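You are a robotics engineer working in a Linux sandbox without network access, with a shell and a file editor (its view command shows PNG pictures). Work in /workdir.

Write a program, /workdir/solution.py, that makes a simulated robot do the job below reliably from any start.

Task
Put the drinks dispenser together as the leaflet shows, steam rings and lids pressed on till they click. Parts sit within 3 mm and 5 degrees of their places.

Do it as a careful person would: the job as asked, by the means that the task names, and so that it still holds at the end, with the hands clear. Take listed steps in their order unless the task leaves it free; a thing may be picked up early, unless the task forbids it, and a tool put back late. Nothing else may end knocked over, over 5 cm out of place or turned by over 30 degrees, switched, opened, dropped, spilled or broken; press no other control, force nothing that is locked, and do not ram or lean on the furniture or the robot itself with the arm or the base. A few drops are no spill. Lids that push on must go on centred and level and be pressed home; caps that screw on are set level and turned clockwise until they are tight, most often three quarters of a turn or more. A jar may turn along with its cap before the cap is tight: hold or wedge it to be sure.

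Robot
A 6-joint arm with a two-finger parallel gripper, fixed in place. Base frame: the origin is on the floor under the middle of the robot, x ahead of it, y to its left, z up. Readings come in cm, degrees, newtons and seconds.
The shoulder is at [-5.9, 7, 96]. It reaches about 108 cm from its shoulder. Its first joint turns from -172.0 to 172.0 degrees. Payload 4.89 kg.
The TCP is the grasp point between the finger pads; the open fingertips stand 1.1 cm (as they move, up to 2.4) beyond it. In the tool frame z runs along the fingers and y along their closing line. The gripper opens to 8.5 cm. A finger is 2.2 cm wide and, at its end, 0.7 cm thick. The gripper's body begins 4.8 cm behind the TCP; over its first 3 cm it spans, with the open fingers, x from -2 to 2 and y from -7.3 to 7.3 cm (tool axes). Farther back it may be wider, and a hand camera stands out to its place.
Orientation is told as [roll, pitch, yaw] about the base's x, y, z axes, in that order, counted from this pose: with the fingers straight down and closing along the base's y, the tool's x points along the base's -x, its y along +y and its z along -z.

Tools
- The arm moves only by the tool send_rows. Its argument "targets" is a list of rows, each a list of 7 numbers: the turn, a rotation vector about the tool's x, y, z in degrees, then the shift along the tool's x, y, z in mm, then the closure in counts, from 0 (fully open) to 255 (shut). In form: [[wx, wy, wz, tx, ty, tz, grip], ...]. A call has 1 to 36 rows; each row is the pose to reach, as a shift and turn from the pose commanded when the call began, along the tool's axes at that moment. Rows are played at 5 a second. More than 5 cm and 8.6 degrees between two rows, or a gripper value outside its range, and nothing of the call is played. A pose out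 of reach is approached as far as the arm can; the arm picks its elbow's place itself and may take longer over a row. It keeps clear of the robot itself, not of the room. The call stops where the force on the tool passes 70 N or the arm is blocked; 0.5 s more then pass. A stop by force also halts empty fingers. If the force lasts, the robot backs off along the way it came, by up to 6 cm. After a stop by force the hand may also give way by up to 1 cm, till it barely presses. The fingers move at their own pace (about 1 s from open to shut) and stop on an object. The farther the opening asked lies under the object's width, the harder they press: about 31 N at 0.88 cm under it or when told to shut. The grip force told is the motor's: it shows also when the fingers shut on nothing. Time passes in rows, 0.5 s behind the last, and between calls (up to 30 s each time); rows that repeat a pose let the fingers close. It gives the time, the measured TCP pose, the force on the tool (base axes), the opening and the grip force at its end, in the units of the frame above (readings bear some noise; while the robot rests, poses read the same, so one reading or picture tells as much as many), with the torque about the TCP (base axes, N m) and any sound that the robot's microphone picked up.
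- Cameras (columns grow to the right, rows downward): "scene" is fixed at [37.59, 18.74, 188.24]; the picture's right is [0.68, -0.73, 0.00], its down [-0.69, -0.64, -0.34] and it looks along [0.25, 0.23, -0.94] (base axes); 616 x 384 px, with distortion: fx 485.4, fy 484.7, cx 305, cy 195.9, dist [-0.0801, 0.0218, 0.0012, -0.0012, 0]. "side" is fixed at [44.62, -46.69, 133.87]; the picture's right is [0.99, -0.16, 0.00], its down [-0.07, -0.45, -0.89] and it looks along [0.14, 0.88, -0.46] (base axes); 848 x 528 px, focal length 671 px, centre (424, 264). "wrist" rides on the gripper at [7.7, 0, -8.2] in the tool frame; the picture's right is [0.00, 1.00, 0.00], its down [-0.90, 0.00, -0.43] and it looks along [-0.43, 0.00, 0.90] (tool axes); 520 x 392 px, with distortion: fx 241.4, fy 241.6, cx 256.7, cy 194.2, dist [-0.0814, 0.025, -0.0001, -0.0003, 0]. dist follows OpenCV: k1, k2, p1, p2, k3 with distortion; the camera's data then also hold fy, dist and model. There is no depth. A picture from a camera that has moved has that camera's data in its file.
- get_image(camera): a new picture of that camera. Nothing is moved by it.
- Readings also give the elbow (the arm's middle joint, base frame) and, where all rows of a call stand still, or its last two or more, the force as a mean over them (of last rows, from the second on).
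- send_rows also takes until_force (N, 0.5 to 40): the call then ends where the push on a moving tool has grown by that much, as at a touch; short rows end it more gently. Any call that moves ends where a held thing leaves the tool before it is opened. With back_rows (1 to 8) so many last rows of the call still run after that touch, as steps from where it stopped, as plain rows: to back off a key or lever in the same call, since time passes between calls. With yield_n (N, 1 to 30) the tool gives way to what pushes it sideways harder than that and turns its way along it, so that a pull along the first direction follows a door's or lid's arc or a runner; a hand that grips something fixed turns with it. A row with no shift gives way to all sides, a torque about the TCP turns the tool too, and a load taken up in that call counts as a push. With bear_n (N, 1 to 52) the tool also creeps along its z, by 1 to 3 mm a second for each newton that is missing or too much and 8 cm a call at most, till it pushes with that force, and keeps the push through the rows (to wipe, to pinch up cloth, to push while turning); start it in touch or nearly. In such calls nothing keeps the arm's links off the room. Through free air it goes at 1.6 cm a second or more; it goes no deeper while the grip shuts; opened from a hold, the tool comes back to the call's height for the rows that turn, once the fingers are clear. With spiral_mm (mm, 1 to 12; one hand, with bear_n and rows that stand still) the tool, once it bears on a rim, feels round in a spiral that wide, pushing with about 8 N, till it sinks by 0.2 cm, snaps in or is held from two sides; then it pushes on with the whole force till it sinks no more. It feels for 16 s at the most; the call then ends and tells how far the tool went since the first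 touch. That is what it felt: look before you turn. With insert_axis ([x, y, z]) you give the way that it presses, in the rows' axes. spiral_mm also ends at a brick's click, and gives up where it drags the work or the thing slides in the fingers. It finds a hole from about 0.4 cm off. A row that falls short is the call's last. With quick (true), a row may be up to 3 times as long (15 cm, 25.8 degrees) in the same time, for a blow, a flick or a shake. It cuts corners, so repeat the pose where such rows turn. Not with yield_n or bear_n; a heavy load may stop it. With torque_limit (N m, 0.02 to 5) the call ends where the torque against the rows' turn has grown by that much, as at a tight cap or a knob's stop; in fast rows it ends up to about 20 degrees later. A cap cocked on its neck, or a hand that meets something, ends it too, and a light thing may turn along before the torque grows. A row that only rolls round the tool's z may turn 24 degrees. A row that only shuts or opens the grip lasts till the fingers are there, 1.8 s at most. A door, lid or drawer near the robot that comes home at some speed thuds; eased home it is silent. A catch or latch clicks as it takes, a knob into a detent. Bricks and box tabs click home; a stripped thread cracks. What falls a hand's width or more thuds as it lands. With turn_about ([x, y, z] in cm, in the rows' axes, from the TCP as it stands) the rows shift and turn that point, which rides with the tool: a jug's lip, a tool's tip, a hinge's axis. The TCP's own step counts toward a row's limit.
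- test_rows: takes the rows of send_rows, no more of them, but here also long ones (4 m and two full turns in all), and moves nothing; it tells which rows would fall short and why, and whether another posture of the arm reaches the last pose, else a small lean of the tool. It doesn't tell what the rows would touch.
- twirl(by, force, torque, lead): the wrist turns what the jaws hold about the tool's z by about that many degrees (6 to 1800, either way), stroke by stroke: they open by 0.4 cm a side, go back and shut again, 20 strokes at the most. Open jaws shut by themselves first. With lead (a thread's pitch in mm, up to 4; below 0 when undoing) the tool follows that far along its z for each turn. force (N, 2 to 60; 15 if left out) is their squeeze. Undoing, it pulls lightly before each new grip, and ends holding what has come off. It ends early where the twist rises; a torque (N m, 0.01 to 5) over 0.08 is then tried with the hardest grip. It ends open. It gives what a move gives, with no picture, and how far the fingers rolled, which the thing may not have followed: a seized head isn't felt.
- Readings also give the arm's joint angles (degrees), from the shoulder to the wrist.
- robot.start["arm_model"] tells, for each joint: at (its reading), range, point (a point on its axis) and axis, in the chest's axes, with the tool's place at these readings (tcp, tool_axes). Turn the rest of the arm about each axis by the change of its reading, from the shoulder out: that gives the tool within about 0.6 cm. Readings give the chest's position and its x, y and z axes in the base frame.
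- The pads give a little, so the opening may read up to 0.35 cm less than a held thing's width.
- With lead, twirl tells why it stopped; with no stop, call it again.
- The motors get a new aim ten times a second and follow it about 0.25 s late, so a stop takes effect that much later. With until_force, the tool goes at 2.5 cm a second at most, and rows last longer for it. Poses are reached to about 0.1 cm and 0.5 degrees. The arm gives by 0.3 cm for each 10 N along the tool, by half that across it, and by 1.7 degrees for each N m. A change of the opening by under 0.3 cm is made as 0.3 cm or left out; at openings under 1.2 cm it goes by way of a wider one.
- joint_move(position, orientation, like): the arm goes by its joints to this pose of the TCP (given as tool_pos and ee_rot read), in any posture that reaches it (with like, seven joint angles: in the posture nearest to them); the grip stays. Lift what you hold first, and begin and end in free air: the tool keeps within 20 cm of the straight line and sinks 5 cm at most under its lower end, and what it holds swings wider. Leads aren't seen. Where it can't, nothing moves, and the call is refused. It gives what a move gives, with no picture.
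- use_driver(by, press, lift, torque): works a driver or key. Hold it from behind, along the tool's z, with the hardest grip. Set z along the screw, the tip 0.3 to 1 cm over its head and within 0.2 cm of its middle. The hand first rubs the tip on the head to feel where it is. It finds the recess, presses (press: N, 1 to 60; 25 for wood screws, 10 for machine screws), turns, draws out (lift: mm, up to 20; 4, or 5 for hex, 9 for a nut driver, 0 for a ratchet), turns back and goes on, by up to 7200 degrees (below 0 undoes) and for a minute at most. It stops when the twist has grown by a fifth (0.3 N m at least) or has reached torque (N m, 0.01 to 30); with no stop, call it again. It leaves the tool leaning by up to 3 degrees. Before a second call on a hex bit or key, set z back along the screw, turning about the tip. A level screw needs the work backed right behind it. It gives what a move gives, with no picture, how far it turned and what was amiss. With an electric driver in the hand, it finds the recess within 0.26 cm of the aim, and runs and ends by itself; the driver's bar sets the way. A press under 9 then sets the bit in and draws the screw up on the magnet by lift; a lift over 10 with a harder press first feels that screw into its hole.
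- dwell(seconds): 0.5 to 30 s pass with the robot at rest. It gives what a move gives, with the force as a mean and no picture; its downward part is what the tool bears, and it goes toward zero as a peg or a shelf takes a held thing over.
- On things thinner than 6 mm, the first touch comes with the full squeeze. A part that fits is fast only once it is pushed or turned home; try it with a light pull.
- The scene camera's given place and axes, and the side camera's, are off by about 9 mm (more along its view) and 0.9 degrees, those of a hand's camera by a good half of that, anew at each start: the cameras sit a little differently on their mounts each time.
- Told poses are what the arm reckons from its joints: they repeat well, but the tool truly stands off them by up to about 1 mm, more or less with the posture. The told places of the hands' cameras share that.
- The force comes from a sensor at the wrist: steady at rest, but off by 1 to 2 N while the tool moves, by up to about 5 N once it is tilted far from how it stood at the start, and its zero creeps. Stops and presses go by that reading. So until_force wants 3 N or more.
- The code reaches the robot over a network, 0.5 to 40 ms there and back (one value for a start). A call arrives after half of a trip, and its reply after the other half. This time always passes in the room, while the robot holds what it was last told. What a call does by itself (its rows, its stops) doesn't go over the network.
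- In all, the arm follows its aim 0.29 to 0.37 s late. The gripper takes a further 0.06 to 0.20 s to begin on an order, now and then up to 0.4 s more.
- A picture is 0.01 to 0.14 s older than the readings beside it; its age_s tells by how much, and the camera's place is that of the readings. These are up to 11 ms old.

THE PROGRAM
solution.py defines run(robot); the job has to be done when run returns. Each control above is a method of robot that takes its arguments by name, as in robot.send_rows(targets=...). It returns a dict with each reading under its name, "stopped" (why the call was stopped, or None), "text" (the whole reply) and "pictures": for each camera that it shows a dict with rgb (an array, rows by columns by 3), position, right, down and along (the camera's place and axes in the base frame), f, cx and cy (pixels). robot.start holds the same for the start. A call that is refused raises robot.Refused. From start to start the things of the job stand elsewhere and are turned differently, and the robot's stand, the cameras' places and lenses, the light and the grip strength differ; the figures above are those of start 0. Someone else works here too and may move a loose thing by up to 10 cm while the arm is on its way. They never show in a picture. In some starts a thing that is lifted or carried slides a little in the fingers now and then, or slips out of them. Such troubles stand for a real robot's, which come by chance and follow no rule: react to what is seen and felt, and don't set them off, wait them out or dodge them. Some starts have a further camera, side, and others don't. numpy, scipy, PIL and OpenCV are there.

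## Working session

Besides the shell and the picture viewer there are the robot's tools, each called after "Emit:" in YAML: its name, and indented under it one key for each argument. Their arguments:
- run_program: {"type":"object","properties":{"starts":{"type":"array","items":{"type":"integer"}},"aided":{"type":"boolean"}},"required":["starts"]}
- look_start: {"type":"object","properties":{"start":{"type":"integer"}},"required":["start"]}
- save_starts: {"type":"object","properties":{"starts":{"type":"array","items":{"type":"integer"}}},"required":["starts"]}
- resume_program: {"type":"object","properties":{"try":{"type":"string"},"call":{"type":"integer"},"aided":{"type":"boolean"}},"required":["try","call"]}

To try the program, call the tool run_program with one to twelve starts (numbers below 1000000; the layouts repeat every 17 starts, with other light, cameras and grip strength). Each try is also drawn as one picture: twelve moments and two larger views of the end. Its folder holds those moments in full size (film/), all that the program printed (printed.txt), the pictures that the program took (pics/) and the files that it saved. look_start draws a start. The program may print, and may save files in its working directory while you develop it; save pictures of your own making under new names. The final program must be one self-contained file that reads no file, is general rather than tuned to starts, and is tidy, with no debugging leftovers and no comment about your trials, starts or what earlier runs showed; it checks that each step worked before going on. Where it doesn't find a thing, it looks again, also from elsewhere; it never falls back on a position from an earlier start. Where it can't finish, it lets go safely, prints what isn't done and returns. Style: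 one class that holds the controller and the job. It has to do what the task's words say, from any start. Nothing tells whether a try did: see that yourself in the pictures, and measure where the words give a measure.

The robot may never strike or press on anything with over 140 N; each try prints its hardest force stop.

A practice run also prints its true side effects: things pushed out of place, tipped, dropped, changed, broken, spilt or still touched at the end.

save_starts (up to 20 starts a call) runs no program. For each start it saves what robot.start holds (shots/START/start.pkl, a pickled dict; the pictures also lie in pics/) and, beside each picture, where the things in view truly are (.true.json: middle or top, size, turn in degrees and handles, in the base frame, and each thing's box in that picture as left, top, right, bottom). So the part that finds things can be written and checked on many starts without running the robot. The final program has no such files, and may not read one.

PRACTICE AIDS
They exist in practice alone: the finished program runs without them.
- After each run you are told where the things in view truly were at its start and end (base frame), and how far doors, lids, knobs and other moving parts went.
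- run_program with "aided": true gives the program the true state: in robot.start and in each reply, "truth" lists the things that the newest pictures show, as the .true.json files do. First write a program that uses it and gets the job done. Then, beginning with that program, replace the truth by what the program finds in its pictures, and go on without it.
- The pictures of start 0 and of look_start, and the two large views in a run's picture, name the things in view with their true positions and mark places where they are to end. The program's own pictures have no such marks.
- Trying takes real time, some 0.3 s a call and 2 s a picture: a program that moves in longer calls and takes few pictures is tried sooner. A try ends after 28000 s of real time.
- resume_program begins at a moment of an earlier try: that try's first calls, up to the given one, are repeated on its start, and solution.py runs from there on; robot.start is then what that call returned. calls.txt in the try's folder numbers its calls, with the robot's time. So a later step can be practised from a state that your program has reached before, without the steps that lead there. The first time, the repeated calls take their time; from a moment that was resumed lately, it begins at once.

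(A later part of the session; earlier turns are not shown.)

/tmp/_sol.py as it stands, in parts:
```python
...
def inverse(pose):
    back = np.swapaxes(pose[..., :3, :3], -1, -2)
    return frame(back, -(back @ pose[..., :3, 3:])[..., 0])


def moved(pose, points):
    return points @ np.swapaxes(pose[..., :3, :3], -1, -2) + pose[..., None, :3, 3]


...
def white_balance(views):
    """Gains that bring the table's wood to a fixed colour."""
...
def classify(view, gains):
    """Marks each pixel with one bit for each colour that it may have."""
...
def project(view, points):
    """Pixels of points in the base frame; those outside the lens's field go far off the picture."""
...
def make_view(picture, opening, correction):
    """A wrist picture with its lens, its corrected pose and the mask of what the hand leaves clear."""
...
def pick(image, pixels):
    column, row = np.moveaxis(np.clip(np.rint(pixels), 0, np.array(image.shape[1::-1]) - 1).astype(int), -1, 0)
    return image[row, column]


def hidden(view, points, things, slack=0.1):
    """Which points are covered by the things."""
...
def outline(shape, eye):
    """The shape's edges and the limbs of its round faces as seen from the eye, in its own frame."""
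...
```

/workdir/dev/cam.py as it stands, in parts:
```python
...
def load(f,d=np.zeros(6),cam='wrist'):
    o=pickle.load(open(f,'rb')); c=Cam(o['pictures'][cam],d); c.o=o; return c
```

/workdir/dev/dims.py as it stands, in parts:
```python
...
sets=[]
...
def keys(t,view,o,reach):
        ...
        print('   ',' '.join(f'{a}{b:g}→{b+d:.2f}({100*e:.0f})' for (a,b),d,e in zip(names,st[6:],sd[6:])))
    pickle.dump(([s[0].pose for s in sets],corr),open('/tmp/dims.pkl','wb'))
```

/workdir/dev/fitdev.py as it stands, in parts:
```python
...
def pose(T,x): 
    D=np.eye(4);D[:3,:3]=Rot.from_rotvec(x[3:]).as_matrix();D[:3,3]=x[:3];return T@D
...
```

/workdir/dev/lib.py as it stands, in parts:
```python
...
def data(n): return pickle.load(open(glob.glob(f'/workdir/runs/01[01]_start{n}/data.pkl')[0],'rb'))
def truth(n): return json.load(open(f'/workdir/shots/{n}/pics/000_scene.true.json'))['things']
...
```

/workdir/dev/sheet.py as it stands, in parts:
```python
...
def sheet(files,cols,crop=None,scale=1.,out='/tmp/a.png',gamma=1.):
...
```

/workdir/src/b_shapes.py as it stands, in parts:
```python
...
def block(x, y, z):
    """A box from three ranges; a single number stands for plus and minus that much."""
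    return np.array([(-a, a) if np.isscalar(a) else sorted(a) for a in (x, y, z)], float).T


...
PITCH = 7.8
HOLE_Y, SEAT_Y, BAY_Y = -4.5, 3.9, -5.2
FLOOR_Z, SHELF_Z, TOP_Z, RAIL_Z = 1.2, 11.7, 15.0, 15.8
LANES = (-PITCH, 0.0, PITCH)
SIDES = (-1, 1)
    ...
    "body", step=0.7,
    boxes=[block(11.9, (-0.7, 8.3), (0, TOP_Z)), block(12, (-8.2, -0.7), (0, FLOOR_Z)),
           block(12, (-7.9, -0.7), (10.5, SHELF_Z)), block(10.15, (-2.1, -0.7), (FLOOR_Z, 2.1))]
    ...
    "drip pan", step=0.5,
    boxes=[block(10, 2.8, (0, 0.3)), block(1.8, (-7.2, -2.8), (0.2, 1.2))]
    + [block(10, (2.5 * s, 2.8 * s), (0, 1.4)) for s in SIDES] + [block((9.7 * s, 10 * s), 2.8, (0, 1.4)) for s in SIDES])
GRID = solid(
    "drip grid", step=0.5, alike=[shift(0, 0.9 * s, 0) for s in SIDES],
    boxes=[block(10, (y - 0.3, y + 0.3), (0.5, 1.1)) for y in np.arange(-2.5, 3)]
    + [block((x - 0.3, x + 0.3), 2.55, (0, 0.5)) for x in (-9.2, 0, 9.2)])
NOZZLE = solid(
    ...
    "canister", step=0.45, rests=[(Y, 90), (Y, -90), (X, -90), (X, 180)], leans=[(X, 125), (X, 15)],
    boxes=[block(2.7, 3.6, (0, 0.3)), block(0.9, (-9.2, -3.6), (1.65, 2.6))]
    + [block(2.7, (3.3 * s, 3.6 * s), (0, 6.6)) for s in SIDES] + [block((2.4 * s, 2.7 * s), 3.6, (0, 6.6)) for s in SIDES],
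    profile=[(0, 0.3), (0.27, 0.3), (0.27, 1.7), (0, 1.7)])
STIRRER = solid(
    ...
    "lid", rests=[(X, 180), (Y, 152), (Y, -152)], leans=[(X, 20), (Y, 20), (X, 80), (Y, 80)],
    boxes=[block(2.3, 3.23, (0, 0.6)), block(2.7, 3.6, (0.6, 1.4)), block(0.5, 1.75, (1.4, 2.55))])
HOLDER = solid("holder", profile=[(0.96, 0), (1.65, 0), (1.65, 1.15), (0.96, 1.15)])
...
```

View /tmp/a.png

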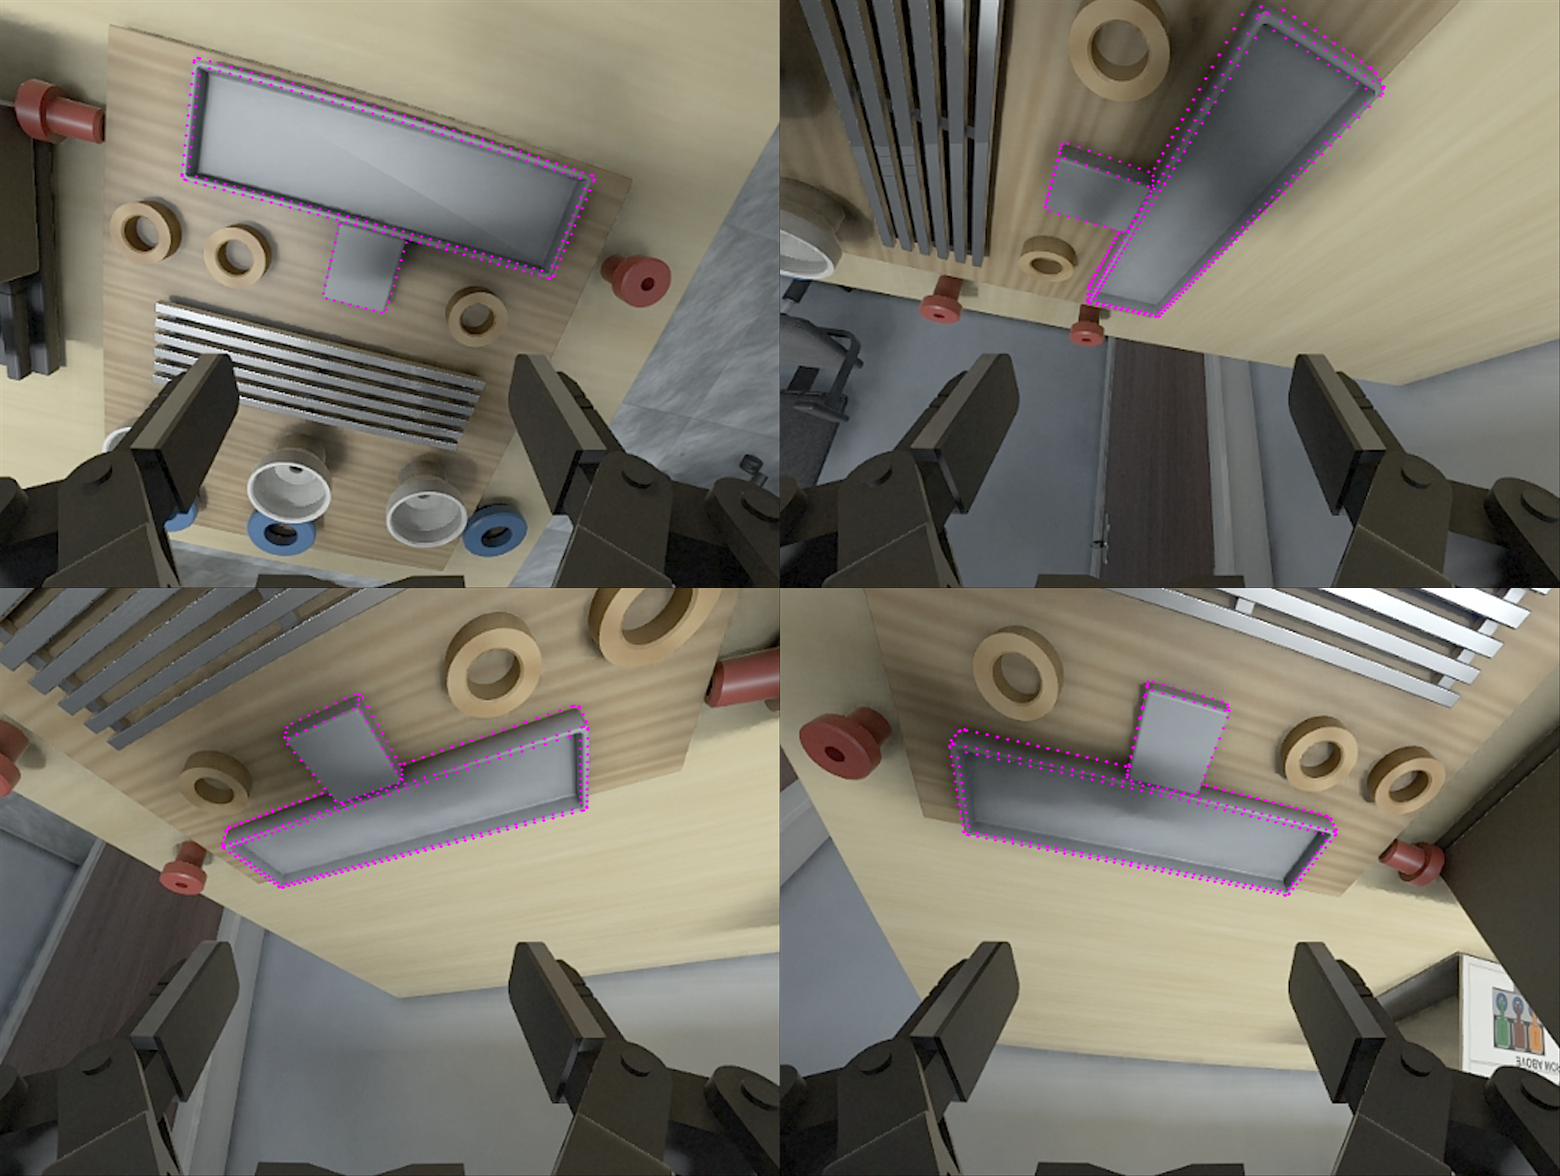

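```bash
cd /workdir/dev; python - <<'E'
import json
d=json.load(open('/workdir/shots/16/pics/000_scene.true.json')); print({k:v for k,v in d.items() if k!='things'}); print(d['things'][1]); print(d['things'][2])
E
cat > v3.py <<'E'
from dims import *
poses,corr=pickle.load(open('/tmp/dims.pkl','rb'))
i=int(sys.argv[1]); t,V,o=sets[i]; t.pose=poses[i]
for v in V: v.pose=v.told@corr
pts=np.array(eval(sys.argv[2]),float); half=float(sys.argv[3]); size=int(sys.argv[4]); ims=[]
idx=eval(sys.argv[5]) if len(sys.argv)>5 else range(len(V))
for p in pts:
  P=moved(t.pose,p[None])
  for k in idx:
    v=V[k]; u=project(v,P)[0]
    if not pick(v.clear,u) or not(0<u[0]<520 and 0<u[1]<392): continue
    r=v.focal[0]*half/((P[0]-v.pose[:3,3])@v.pose[:3,2]); s=size/2/r; A=np.array([[s,0,size/2-s*u[0]],[0,s,size/2-s*u[1]]])
    im=cv2.warpAffine(np.uint8(255*(v.rgb[:,:,::-1]/255)**.55),A,(size,size),flags=cv2.INTER_CUBIC)
    e=outline(t.shape,moved(inverse(t.pose),v.pose[None,:3,3])[0]); Q=moved(t.pose,e[:,0]); w=project(v,Q)[~hidden(v,Q,[t]+o)]
    for q in w@A[:,:2].T+A[:,2]: cv2.circle(im,tuple((q*16).astype(int).tolist()),20,(255,0,255),-1,cv2.LINE_AA,4)
    cv2.putText(im,str(k),(3,14),0,.5,(0,255,255),1); ims.append(im)
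sheet(ims,1500//size)
E
python v3.py 1 "[(9.2,2.3,.4),(-9.2,2.3,.4),(9.2,-2.3,.4),(-9.2,-2.3,.4)]" 2 300
```

```text
{'time_s': 0.0}
{'name': 'drip pan', 'centre': [92.5, 26.7, 75.7], 'size': [20.0, 10.0, 1.4], 'yaw': -45.0, 'tilt': 0, 'foot_top_z': [75.0, 76.4], 'box': [339, 252, 374, 318]}
{'name': 'drip grid', 'centre': [84.3, 19.9, 75.5], 'size': [20.0, 5.6, 1.1], 'yaw': -45.0, 'tilt': 0, 'foot_top_z': [75.0, 76.1], 'box': [310, 245, 333, 311]}
```

View /tmp/a.png

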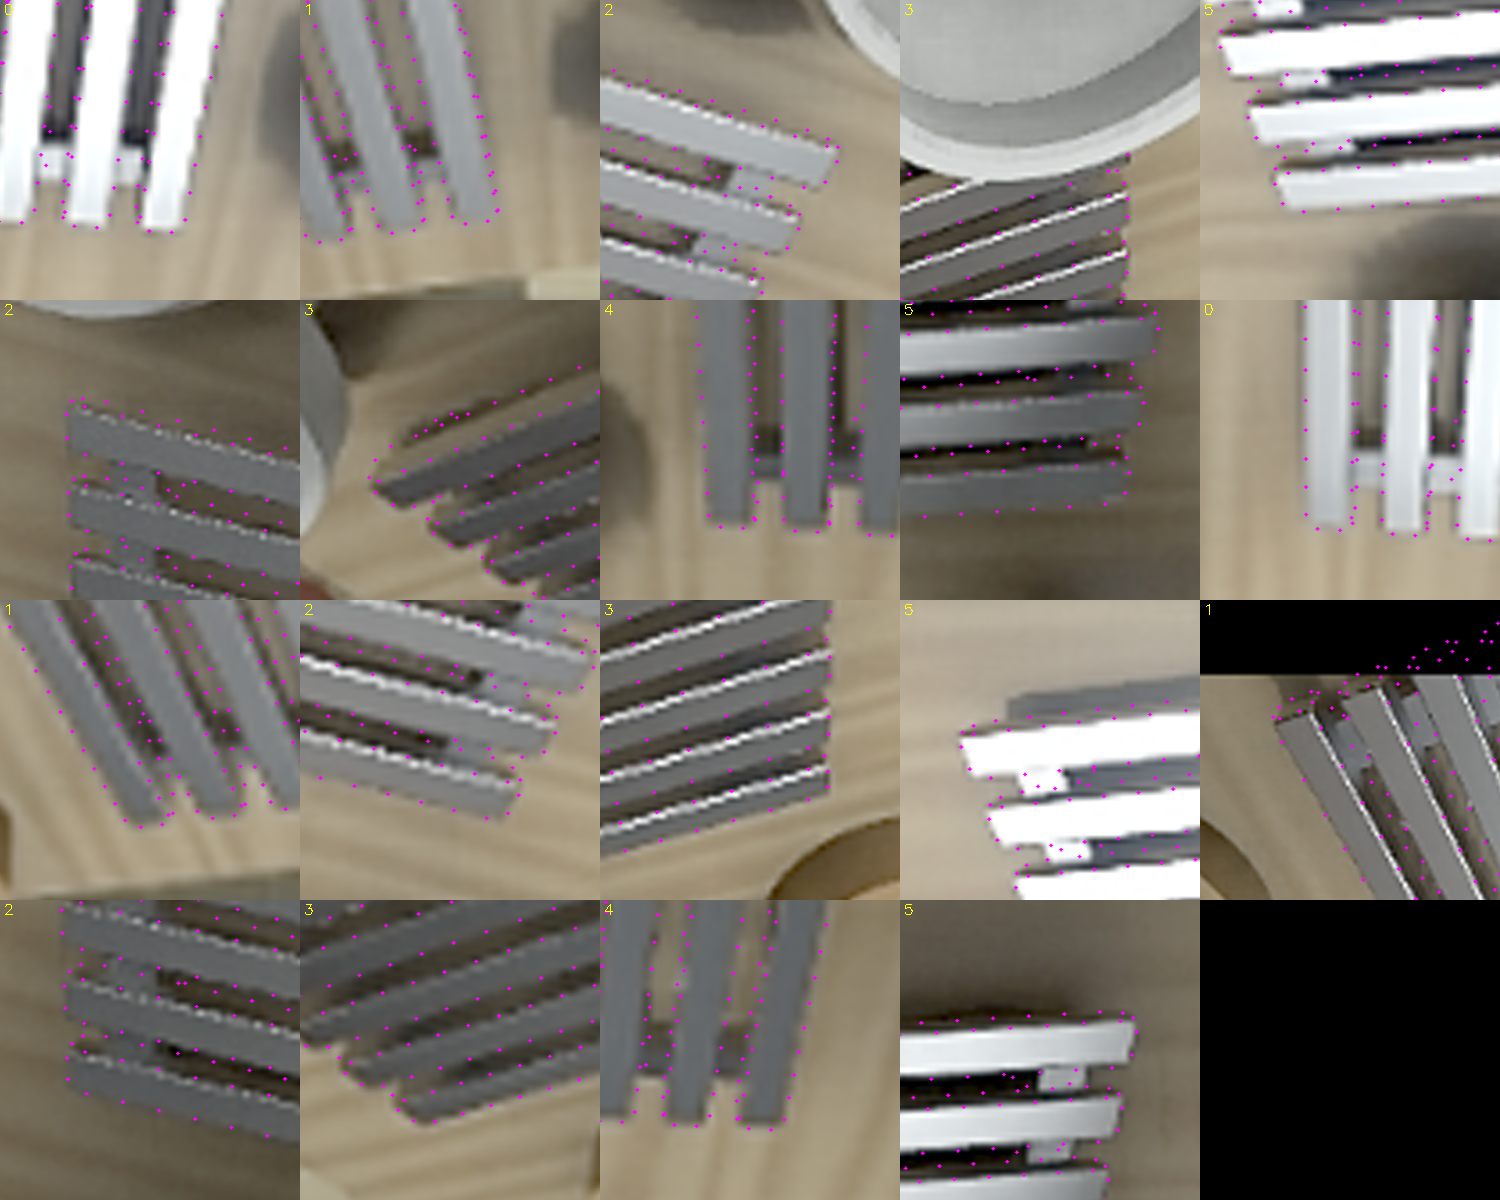

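```bash
cd /workdir/dev; python v3.py 8 "[(10,-2.1,1.6),(-10,-2.1,1.6),(10.5,-8,1.6),(0,-2.1,1.6)]" 3.5 375 "range(16,25)"; python - <<'E'
import json
d=json.load(open('/workdir/start0/pics/000_scene.json')); print(str(d)[:1500])
E
ls /workdir/start0/pics
```

```text
{'position': [37.59, 18.74, 188.24], 'right': [0.6798, -0.7334, 0.0], 'down': [-0.6907, -0.6402, -0.3361], 'along': [0.2465, 0.2285, -0.9418], 'f': 485.4, 'cx': 305.0, 'cy': 195.9, 'fy': 484.7, 'dist': [-0.0801, 0.0218, 0.0012, -0.0012, 0], 'model': 'radial', 'age_s': 0.109}
000_scene.json
000_scene.png
000_side.json
000_side.png
000_wrist.json
000_wrist.png
```

View /tmp/a.png

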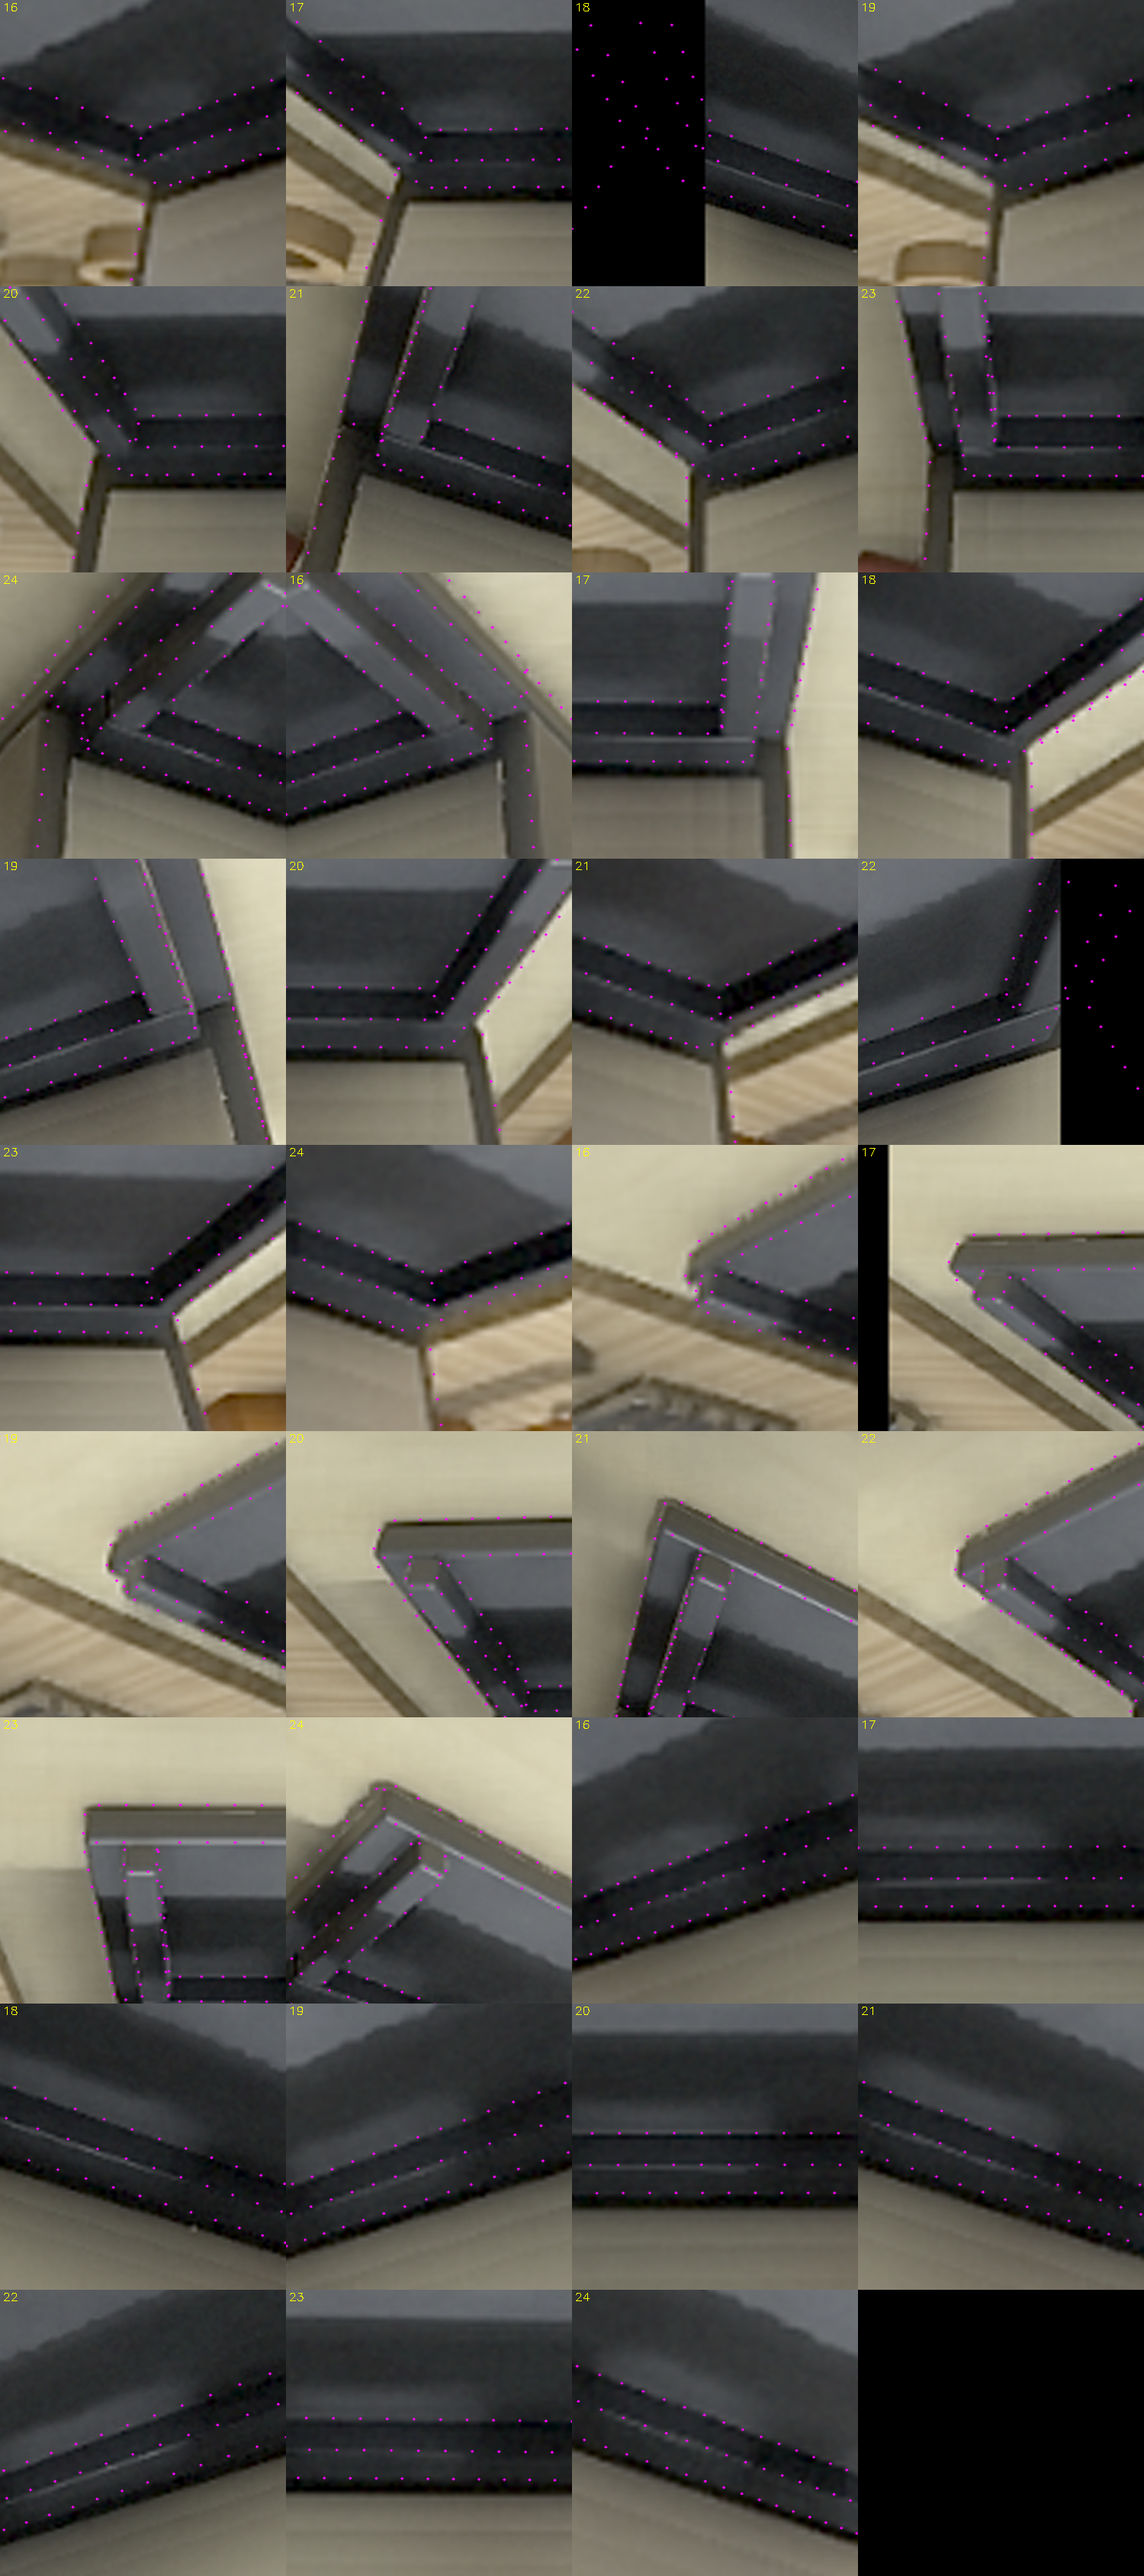

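View /workdir/start0/pics/000_side.png

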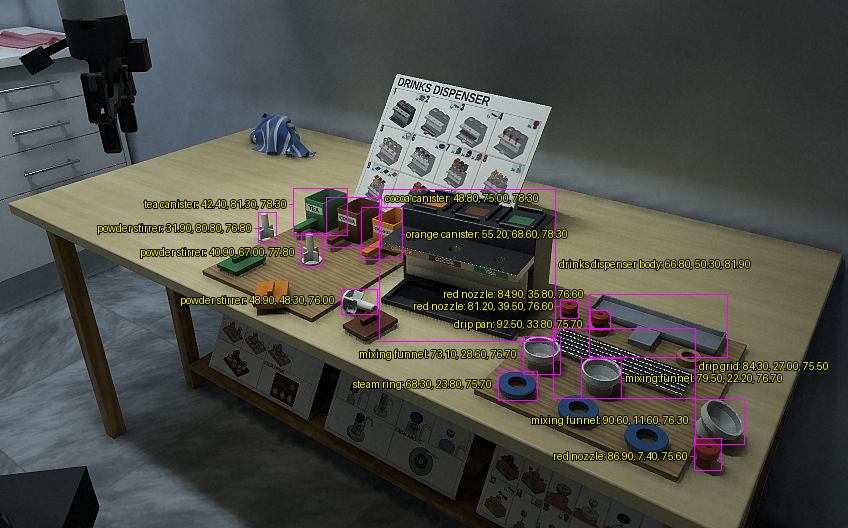

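```bash
cd /workdir; python - <<'E'
p='src/b_shapes.py'; s=open(p).read()
def R(a,b):
    global s
    assert a in s,a
    s=s.replace(a,b)
R("HOLE_Y, SEAT_Y, BAY_Y = -4.5, 3.9, -5.2","HOLE_Y, SEAT_Y, BAY_Y = -4.5, 3.9, -5.03")
R("11.7, 15.0, 15.8","11.7, 15.0, 15.75")
R("block(11.9, (-0.7, 8.3), (0, TOP_Z))","block(11.92, (-0.7, 8.25), (0, TOP_Z))")
R("""    boxes=[block(10, 2.8, (0, 0.3)), block(1.8, (-7.2, -2.8), (0.2, 1.2))]
    + [block(10, (2.5 * s, 2.8 * s), (0, 1.4)) for s in SIDES] + [block((9.7 * s, 10 * s), 2.8, (0, 1.4)) for s in SIDES])""",
"""    boxes=[block(9.96, 2.77, (0, 0.3)), block(1.73, (-7.16, -2.77), (0.22, 1.22))]
    + [block(9.96, (2.54 * s, 2.77 * s), (0, 1.4)) for s in SIDES]
    + [block((9.74 * s, 9.96 * s), 2.77, (0, 1.4)) for s in SIDES])""")
R("""    boxes=[block(10, (y - 0.3, y + 0.3), (0.5, 1.1)) for y in np.arange(-2.5, 3)]
    + [block((x - 0.3, x + 0.3), 2.55, (0, 0.5)) for x in (-9.2, 0, 9.2)])""",
"""    boxes=[block(10, (y - 0.27, y + 0.27), (0.54, 1.08)) for y in np.arange(-2.5, 3)]
    + [block((x - 0.28, x + 0.28), 2.35, (0, 0.54)) for x in (-9.28, 0, 9.28)])""")
R("""    boxes=[block(2.7, 3.6, (0, 0.3)), block(0.9, (-9.2, -3.6), (1.65, 2.6))]
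    + [block(2.7, (3.3 * s, 3.6 * s), (0, 6.6)) for s in SIDES] + [block((2.4 * s, 2.7 * s), 3.6, (0, 6.6)) for s in SIDES],
    profile=[(0, 0.3), (0.27, 0.3), (0.27, 1.7), (0, 1.7)])""",
"""    boxes=[block(2.66, 3.56, (0, 0.3)), block(0.88, (-9.16, -3.56), (1.72, 2.65))]
    + [block(2.66, (3.35 * s, 3.56 * s), (0, 6.6)) for s in SIDES]
    + [block((2.45 * s, 2.66 * s), 3.56, (0, 6.6)) for s in SIDES],
    profile=[(0, 0.3), (0.24, 0.3), (0.24, 1.72), (0, 1.72)])""")
R("boxes=[block(2.3, 3.23, (0, 0.6)), block(2.7, 3.6, (0.6, 1.4)), block(0.5, 1.75, (1.4, 2.55))]","boxes=[block(2.28, 3.2, (0, 0.63)), block(2.66, 3.57, (0.63, 1.38)), block(0.45, 1.75, (1.38, 2.57))]")
open(p,'w').write(s)
E
cd dev; python dims.py pan grid canister lid
cat > blur.py <<'E'
from lib import *
def sharp(views):
    out=[]
    for v in views:
        g=v.light.mean(2)
        fine=np.hypot(cv2.Sobel(g,cv2.CV_32F,1,0,ksize=1),cv2.Sobel(g,cv2.CV_32F,0,1,ksize=1))
        b=cv2.GaussianBlur(g,(0,0),1.5); co=np.hypot(cv2.Sobel(b,cv2.CV_32F,1,0,ksize=1),cv2.Sobel(b,cv2.CV_32F,0,1,ksize=1))
        k=v.clear&(co>np.quantile(co[v.clear],.99))
        flat=v.clear&(co<np.quantile(co[v.clear],.3))&(b>.1)
        out.append(((fine[k]/co[k]).mean(),np.median(fine[flat]/b[flat]**.7)))
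    return np.median(out,0)
for n in range(17):
    d=data(n); V=[make_view(p,8.5,np.eye(4)) for p in d['calib']]
    g=white_balance(V)
    for v in V: classify(v,g)
    t=truth(n)[0]; k=pickle.load(open(f'known/known{n}.pkl','rb'))
    print(n,sharp(V).round(3).tolist(),g, type(k), end=' ')
    print()
print(k if not isinstance(k,dict) else k.keys())
E
python blur.py 2>&1 | cut -c1-400; cat t8.py all8.sh
```

```text
corr [ 0.25  0.37  0.66  0.21  0.22 -0.13] [ 0.38  0.39  0.65  0.2  -0.14  0.11]
drip pan [ 94.13  28.25  75.01  -0.     0.01 -45.07] m0.63 6
    x1.73→1.72(2) x9.74→9.75(2) x9.96→9.94(2) y-7.16→-7.15(7) y-2.77→-2.75(7) y-2.54→-2.57(7) y2.54→2.54(7) y2.77→2.77(7) z0→0.04(4) z0.22→0.22(8) z1.22→1.25(5) z1.4→1.39(2)
drip grid [ 84.37  19.91  75.02  -0.03   0.01 134.97] m0.74 6
    x0.28→0.29(4) x9→9.02(4) x9.56→9.60(5) x10→10.00(2) y0.23→0.23(1) y0.77→0.77(1) y1.23→1.24(1) y1.77→1.77(1) y2.23→2.24(1) y2.35→2.30(12) y2.77→2.76(1) z0→0.03(10) z0.54→0.60(3) z1.08→1.07(1)
nozzle [96.03  8.51 73.99  0.   -0.01  7.22] m0.55 6
funnel [73.2  21.46 75.01  0.   -0.01 15.36] m0.63 6
steam ring [74.75 10.27 74.91 -0.    0.    2.24] m0.58 6
canister [ 44.49  76.26  75.02   0.03   0.01 -45.14] m0.58 6
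    r0.24→0.22(4) x0.88→0.87(2) x2.45→2.46(2) x2.66→2.64(1) y-9.16→-9.15(3) y3.35→3.36(2) y3.56→3.55(1) z0→0.03(8) z0.3→0.30(15) z1.72→1.76(7) z2.65→2.66(5) z6.6→6.60(2)
stirrer [40.96 59.99 75.03  0.   -0.01 44.9 ] m0.61 6
lid [ 34.3   54.64  74.98  -0.01   0.01 113.22] m0.60 6
    x0.45→0.44(2) x2.28→2.24(9) x2.66→2.66(1) y1.75→1.75(3) y3.57→3.56(1) z0→0.02(13) z0.63→0.65(5) z1.38→1.37(2) z2.57→2.57(4)
body [ 65.69  42.98  74.03  -0.05   0.04 -45.02] m0.65 25
0 [1.652999997138977, 0.019999999552965164] [3.58 3.32 3.55] <class 'list'> 
1 [1.4429999589920044, 0.027000000700354576] [2.67 2.75 2.85] <class 'list'> 
2 [1.7569999694824219, 0.013000000268220901] [3.47 3.54 4.23] <class 'list'> 
3 [1.4630000591278076, 0.010999999940395355] [3.45 3.11 3.51] <class 'list'> 
4 [1.7029999494552612, 0.020999999716877937] [1.65 1.69 1.91] <class 'list'> 
5 [1.496999979019165, 0.024000000208616257] [2.66 2.82 3.23] <class 'list'> 
6 [1.4509999752044678, 0.023000000044703484] [2.47 2.23 2.18] <class 'list'> 
7 [1.6670000553131104, 0.026000000536441803] [2.15 2.4  2.88] <class 'list'> 
8 [1.3899999856948853, 0.017000000923871994] [2.93 2.91 3.16] <class 'list'> 
9 [1.319000005722046, 0.014000000432133675] [4.07 4.24 4.54] <class 'list'> 
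10 [1.8140000104904175, 0.017999999225139618] [1.32 1.46 1.66] <class 'list'> 
11 [1.399999976158142, 0.019999999552965164] [3.57 4.11 5.42] <class 'list'> 
12 [1.340999960899353, 0.014000000432133675] [3.99 3.89 4.22] <class 'list'> 
13 [1.6039999723434448, 0.027000000700354576] [3.53 3.84 4.65] <class 'list'> 
14 [1.2489999532699585, 0.009999999776482582] [5.27 5.09 5.35] <class 'list'> 
15 [1.8009999990463257, 0.020999999716877937] [3.37 3.57 4.09] <class 'list'> 
16 [1.7170000076293945, 0.010999999940395355] [3.15 3.02 3.2 ] <class 'list'> 
[('body', None, array([[ 0.71,  0.71,  0.  , 65.72],
       [-0.71,  0.71,  0.  , 42.99],
       [ 0.  , -0.  ,  1.  , 74.  ],
       [ 0.  ,  0.  ,  0.  ,  1.  ]])), ('leaflet', 'paper', array([[ 0.62,  0.37, -0.69, 64.73],
       [-0.78,  0.29, -0.55, 74.22],
       [-0.  ,  0.88,  0.47, 74.05],
       [ 0.  ,  0.  ,  0.  ,  1.  ]])), ('canister', 'green', array([[ 0.7 ,  0.71,  0.  , 44.52],
       [-0.71,  0.7 , -0.  , 76.27],
       [-0.  ,  0.  ,  1.  , 74.99],
       [ 0.  ,  0.  ,  0.  ,  1.  ]])), ('canister', 'orange', array([[ 0.7 ,  0.71, -0.  , 57.23],
       [-0.71,  0.7 , -0.  , 63.52],
       [ 0.  ,  0.  ,  1.  , 74.99],
       [ 0.  ,  0.  ,  0.  ,  1.  ]])), ('canister', 'brown', array([[ 0.7 ,  0.71,  0.  , 50.87],
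       [-0.71,  0.7 , -0.  , 69.88],
       [-0.  ,  0.  ,  1.  , 74.99],
       [ 0.  ,  0.  ,  0.  ,  1.  ]])), ('lid', 'green', array([[ 0.87, -0.44, -0.23, 22.17],
       [ 0.44,  0.9 , -0.08, 58.05],
       [ 0.24, -0.03,  0.97, 74.49],
       [ 0.  ,  0.  ,  0.  ,  1.  ]])), ('lid', 'orange', array([[-0.39, -0.92, -0.  , 34.33],
       [ 0.92, -0.39,  0.  , 54.62],
       [-0.  , -0.  ,  1.  , 74.99],
       [ 0.  ,  0.  ,  0.  ,  1.  ]])), ('lid', 'brown', array([[-0.52, -0.86, -0.  , 49.45],
       [ 0.86, -0.52, -0.  , 37.35],
       [-0.  , -0.  ,  1.  , 73.99],
       [ 0.  ,  0.  ,  0.  ,  1.  ]])), ('steam ring', 'blue', array([[ 1.  , -0.08, -0.  , 74.76],
       [ 0.08,  1.  , -0.  , 10.3 ],
       [ 0.  ,  0.  ,  1.  , 74.99],
       [ 0.  ,  0.  ,  0.  ,  1.  ]])), ('steam ring', 'blue', array([[ 0.96, -0.29, -0.  , 68.41],
       [ 0.29,  0.96,  0.  , 16.71],
       [ 0.  , -0.  ,  1.  , 74.99],
       [ 0.  ,  0.  ,  0.  ,  1.  ]])), ('steam ring', 'blue', array([[ 0.99,  0.11,  0.  , 88.37],
       [-0.11,  0.99, -0.  ,  0.8 ],
       [-0.  ,  0.  ,  1.  , 74.  ],
       [ 0.  ,  0.  ,  0.  ,  1.  ]])), ('nozzle', 'red', array([[  1.  ,  -0.05,  -0.  , 103.55],
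       [  0.05,   1.  ,  -0.  ,  16.69],
       [  0.  ,   0.  ,   1.  ,  73.99],
       [  0.  ,   0.  ,   0.  ,   1.  ]])), ('nozzle', 'red', array([[ 1.  , -0.01, -0.  , 96.04],
       [ 0.01,  1.  ,  0.  ,  8.51],
       [ 0.  , -0.  ,  1.  , 73.99],
       [ 0.  ,  0.  ,  0.  ,  1.  ]])), ('nozzle', 'red', array([[-0.7 ,  0.17, -0.7 , 82.57],
       [-0.72, -0.17,  0.68, 37.91],
       [-0.  ,  0.97,  0.24, 74.82],
       [ 0.  ,  0.  ,  0.  ,  1.  ]])), ('drip pan', 'grey', array([[ 0.71,  0.71,  0.  , 94.27],
       [-0.71,  0.71, -0.  , 28.36],
       [-0.  , -0.  ,  1.  , 74.99],
       [ 0.  ,  0.  ,  0.  ,  1.  ]])), ('drip grid', 'grey', array([[-0.71, -0.71,  0.  , 84.54],
       [ 0.71, -0.71,  0.  , 19.66],
       [ 0.  ,  0.  ,  1.  , 73.99],
       [ 0.  ,  0.  ,  0.  ,  1.  ]])), ('funnel', 'white', array([[ 0.96, -0.27, -0.  , 79.57],
       [ 0.27,  0.96,  0.  , 15.07],
       [ 0.  , -0.  ,  1.  , 74.99],
       [ 0.  ,  0.  ,  0.  ,  1.  ]])), ('funnel', 'white', array([[ 0.99, -0.16, -0.  , 85.92],
       [ 0.16,  0.99,  0.  ,  8.71],
       [ 0.  , -0.  ,  1.  , 74.99],
       [ 0.  ,  0.  ,  0.  ,  1.  ]])), ('funnel', 'white', array([[ 0.88, -0.47, -0.  , 73.22],
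       [ 0.47,  0.88,  0.  , 21.47],
       [ 0.  , -0.  ,  1.  , 74.99],
       [ 0.  ,  0.  ,  0.  ,  1.  ]])), ('stirrer', 'white', array([[ 0.85, -0.53, -0.  , 32.84],
       [ 0.53,  0.85, -0.  , 67.02],
       [ 0.  ,  0.  ,  1.  , 74.99],
       [ 0.  ,  0.  ,  0.  ,  1.  ]])), ('stirrer', 'white', array([[-0.7 , -0.71, -0.  , 40.98],
       [ 0.71, -0.7 , -0.  , 59.99],
       [ 0.  , -0.  ,  1.  , 74.99],
       [ 0.  ,  0.  ,  0.  ,  1.  ]])), ('stirrer', 'white', array([[ 0.36, -0.93, -0.  , 44.73],
       [ 0.93,  0.36, -0.  , 47.04],
       [ 0.  , -0.  ,  1.  , 74.99],
       [ 0.  ,  0.  ,  0.  ,  1.  ]])), ('board', 'board', array([[-0.71, -0.71, -0.  , 42.51],
       [ 0.71, -0.71,  0.  , 61.54],
       [-0.  , -0.  ,  1.  , 73.99],
       [ 0.  ,  0.  ,  0.  ,  1.  ]])), ('board', 'board', array([[-0.71, -0.71, -0.  , 84.24],
       [ 0.71, -0.71, -0.  , 19.77],
       [ 0.  , -0.  ,  1.  , 73.99],
       [ 0.  ,  0.  ,  0.  ,  1.  ]]))]
from t6 import *
def prep(n):
    V=views(n); g=white_balance(V[:12])
    for v in V: classify(v,g)
    return V
ORDER=[(LEAFLET,'paper',1),(CANISTER,'green',1),(CANISTER,'orange',1),(CANISTER,'brown',1),(LID,'green',1),(LID,'orange',1),(LID,'brown',1),(RING,'blue',3),(NOZZLE,'red',3),(PAN,'grey',1),(GRID,'grey',1),(FUNNEL,'white',3),(STIRRER,'white',3),(BOARD,'board',2)]
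if __name__=='__main__':
  for n in map(int,sys.argv[1:]):
    V=prep(n); B=thing(BODY,cal[n][0]); z=B.pose[2,3]; t00=time.time(); R=find_table(V,B); known=[B]; TT=true_things(n); line_=''
    for shape,col,cnt in ORDER:
        t0=time.time(); res=search(shape,col,V,known,R,z,R.low,R.high,cnt)
        def tag(r):
            e=[norm(middle(r)-middle(t)) for t in TT if t.shape is shape]; t=angle_between(r.pose[:3,2],Z)
            return f'{100*r.match:.0f}'+(f't{t:.0f}' if t>8 and shape is not LEAFLET else '')+('!' if e and shape is not RING and min(e)>.6 else '')
        line_+=f' {shape.name.split()[-1][:3]}:'+','.join(map(tag,res[:cnt]))+' MISSING'*(cnt-len(res))
        for r in res[:cnt]:
            if (r.match<.42 and not (shape in (NOZZLE,PAN) and r.match>.34) or tag(r).endswith('!') or shape is LEAFLET and r.match<.7) and r.views:
                im=np.hstack([draw(v,[r],known,230,margin=40) for v in r.views[:2]]); cv2.putText(im,f'{n} {shape.name} {col} {tag(r)}',(3,14),0,.5,(0,255,255),1); cv2.imwrite(f'/tmp/f_{n:02}_{len(glob.glob(f"/tmp/f_{n:02}_*"))}.png',im)
        known+=res
    print(n,f'{time.time()-t00:.0f}s',line_,flush=True)
    pickle.dump([(t.shape.name,t.colour,t.pose) for t in known],open(f'/workdir/dev/known/known{n}.pkl','wb'))
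rm -f /tmp/f_*.png
export OMP_NUM_THREADS=1 OPENBLAS_NUM_THREADS=1; (python t8.py 1 2 3 4 5 6 7 8 > /tmp/o1 &  python t8.py 9 10 11 12 13 14 15 16 0 > /tmp/o2; wait); cat /tmp/o1 /tmp/o2
python -c "
import glob,cv2
from sheet import sheet
f=sorted(glob.glob('/tmp/f_*.png')); print(len(f)); sheet([cv2.imread(x) for x in f[:24]],4)"
```

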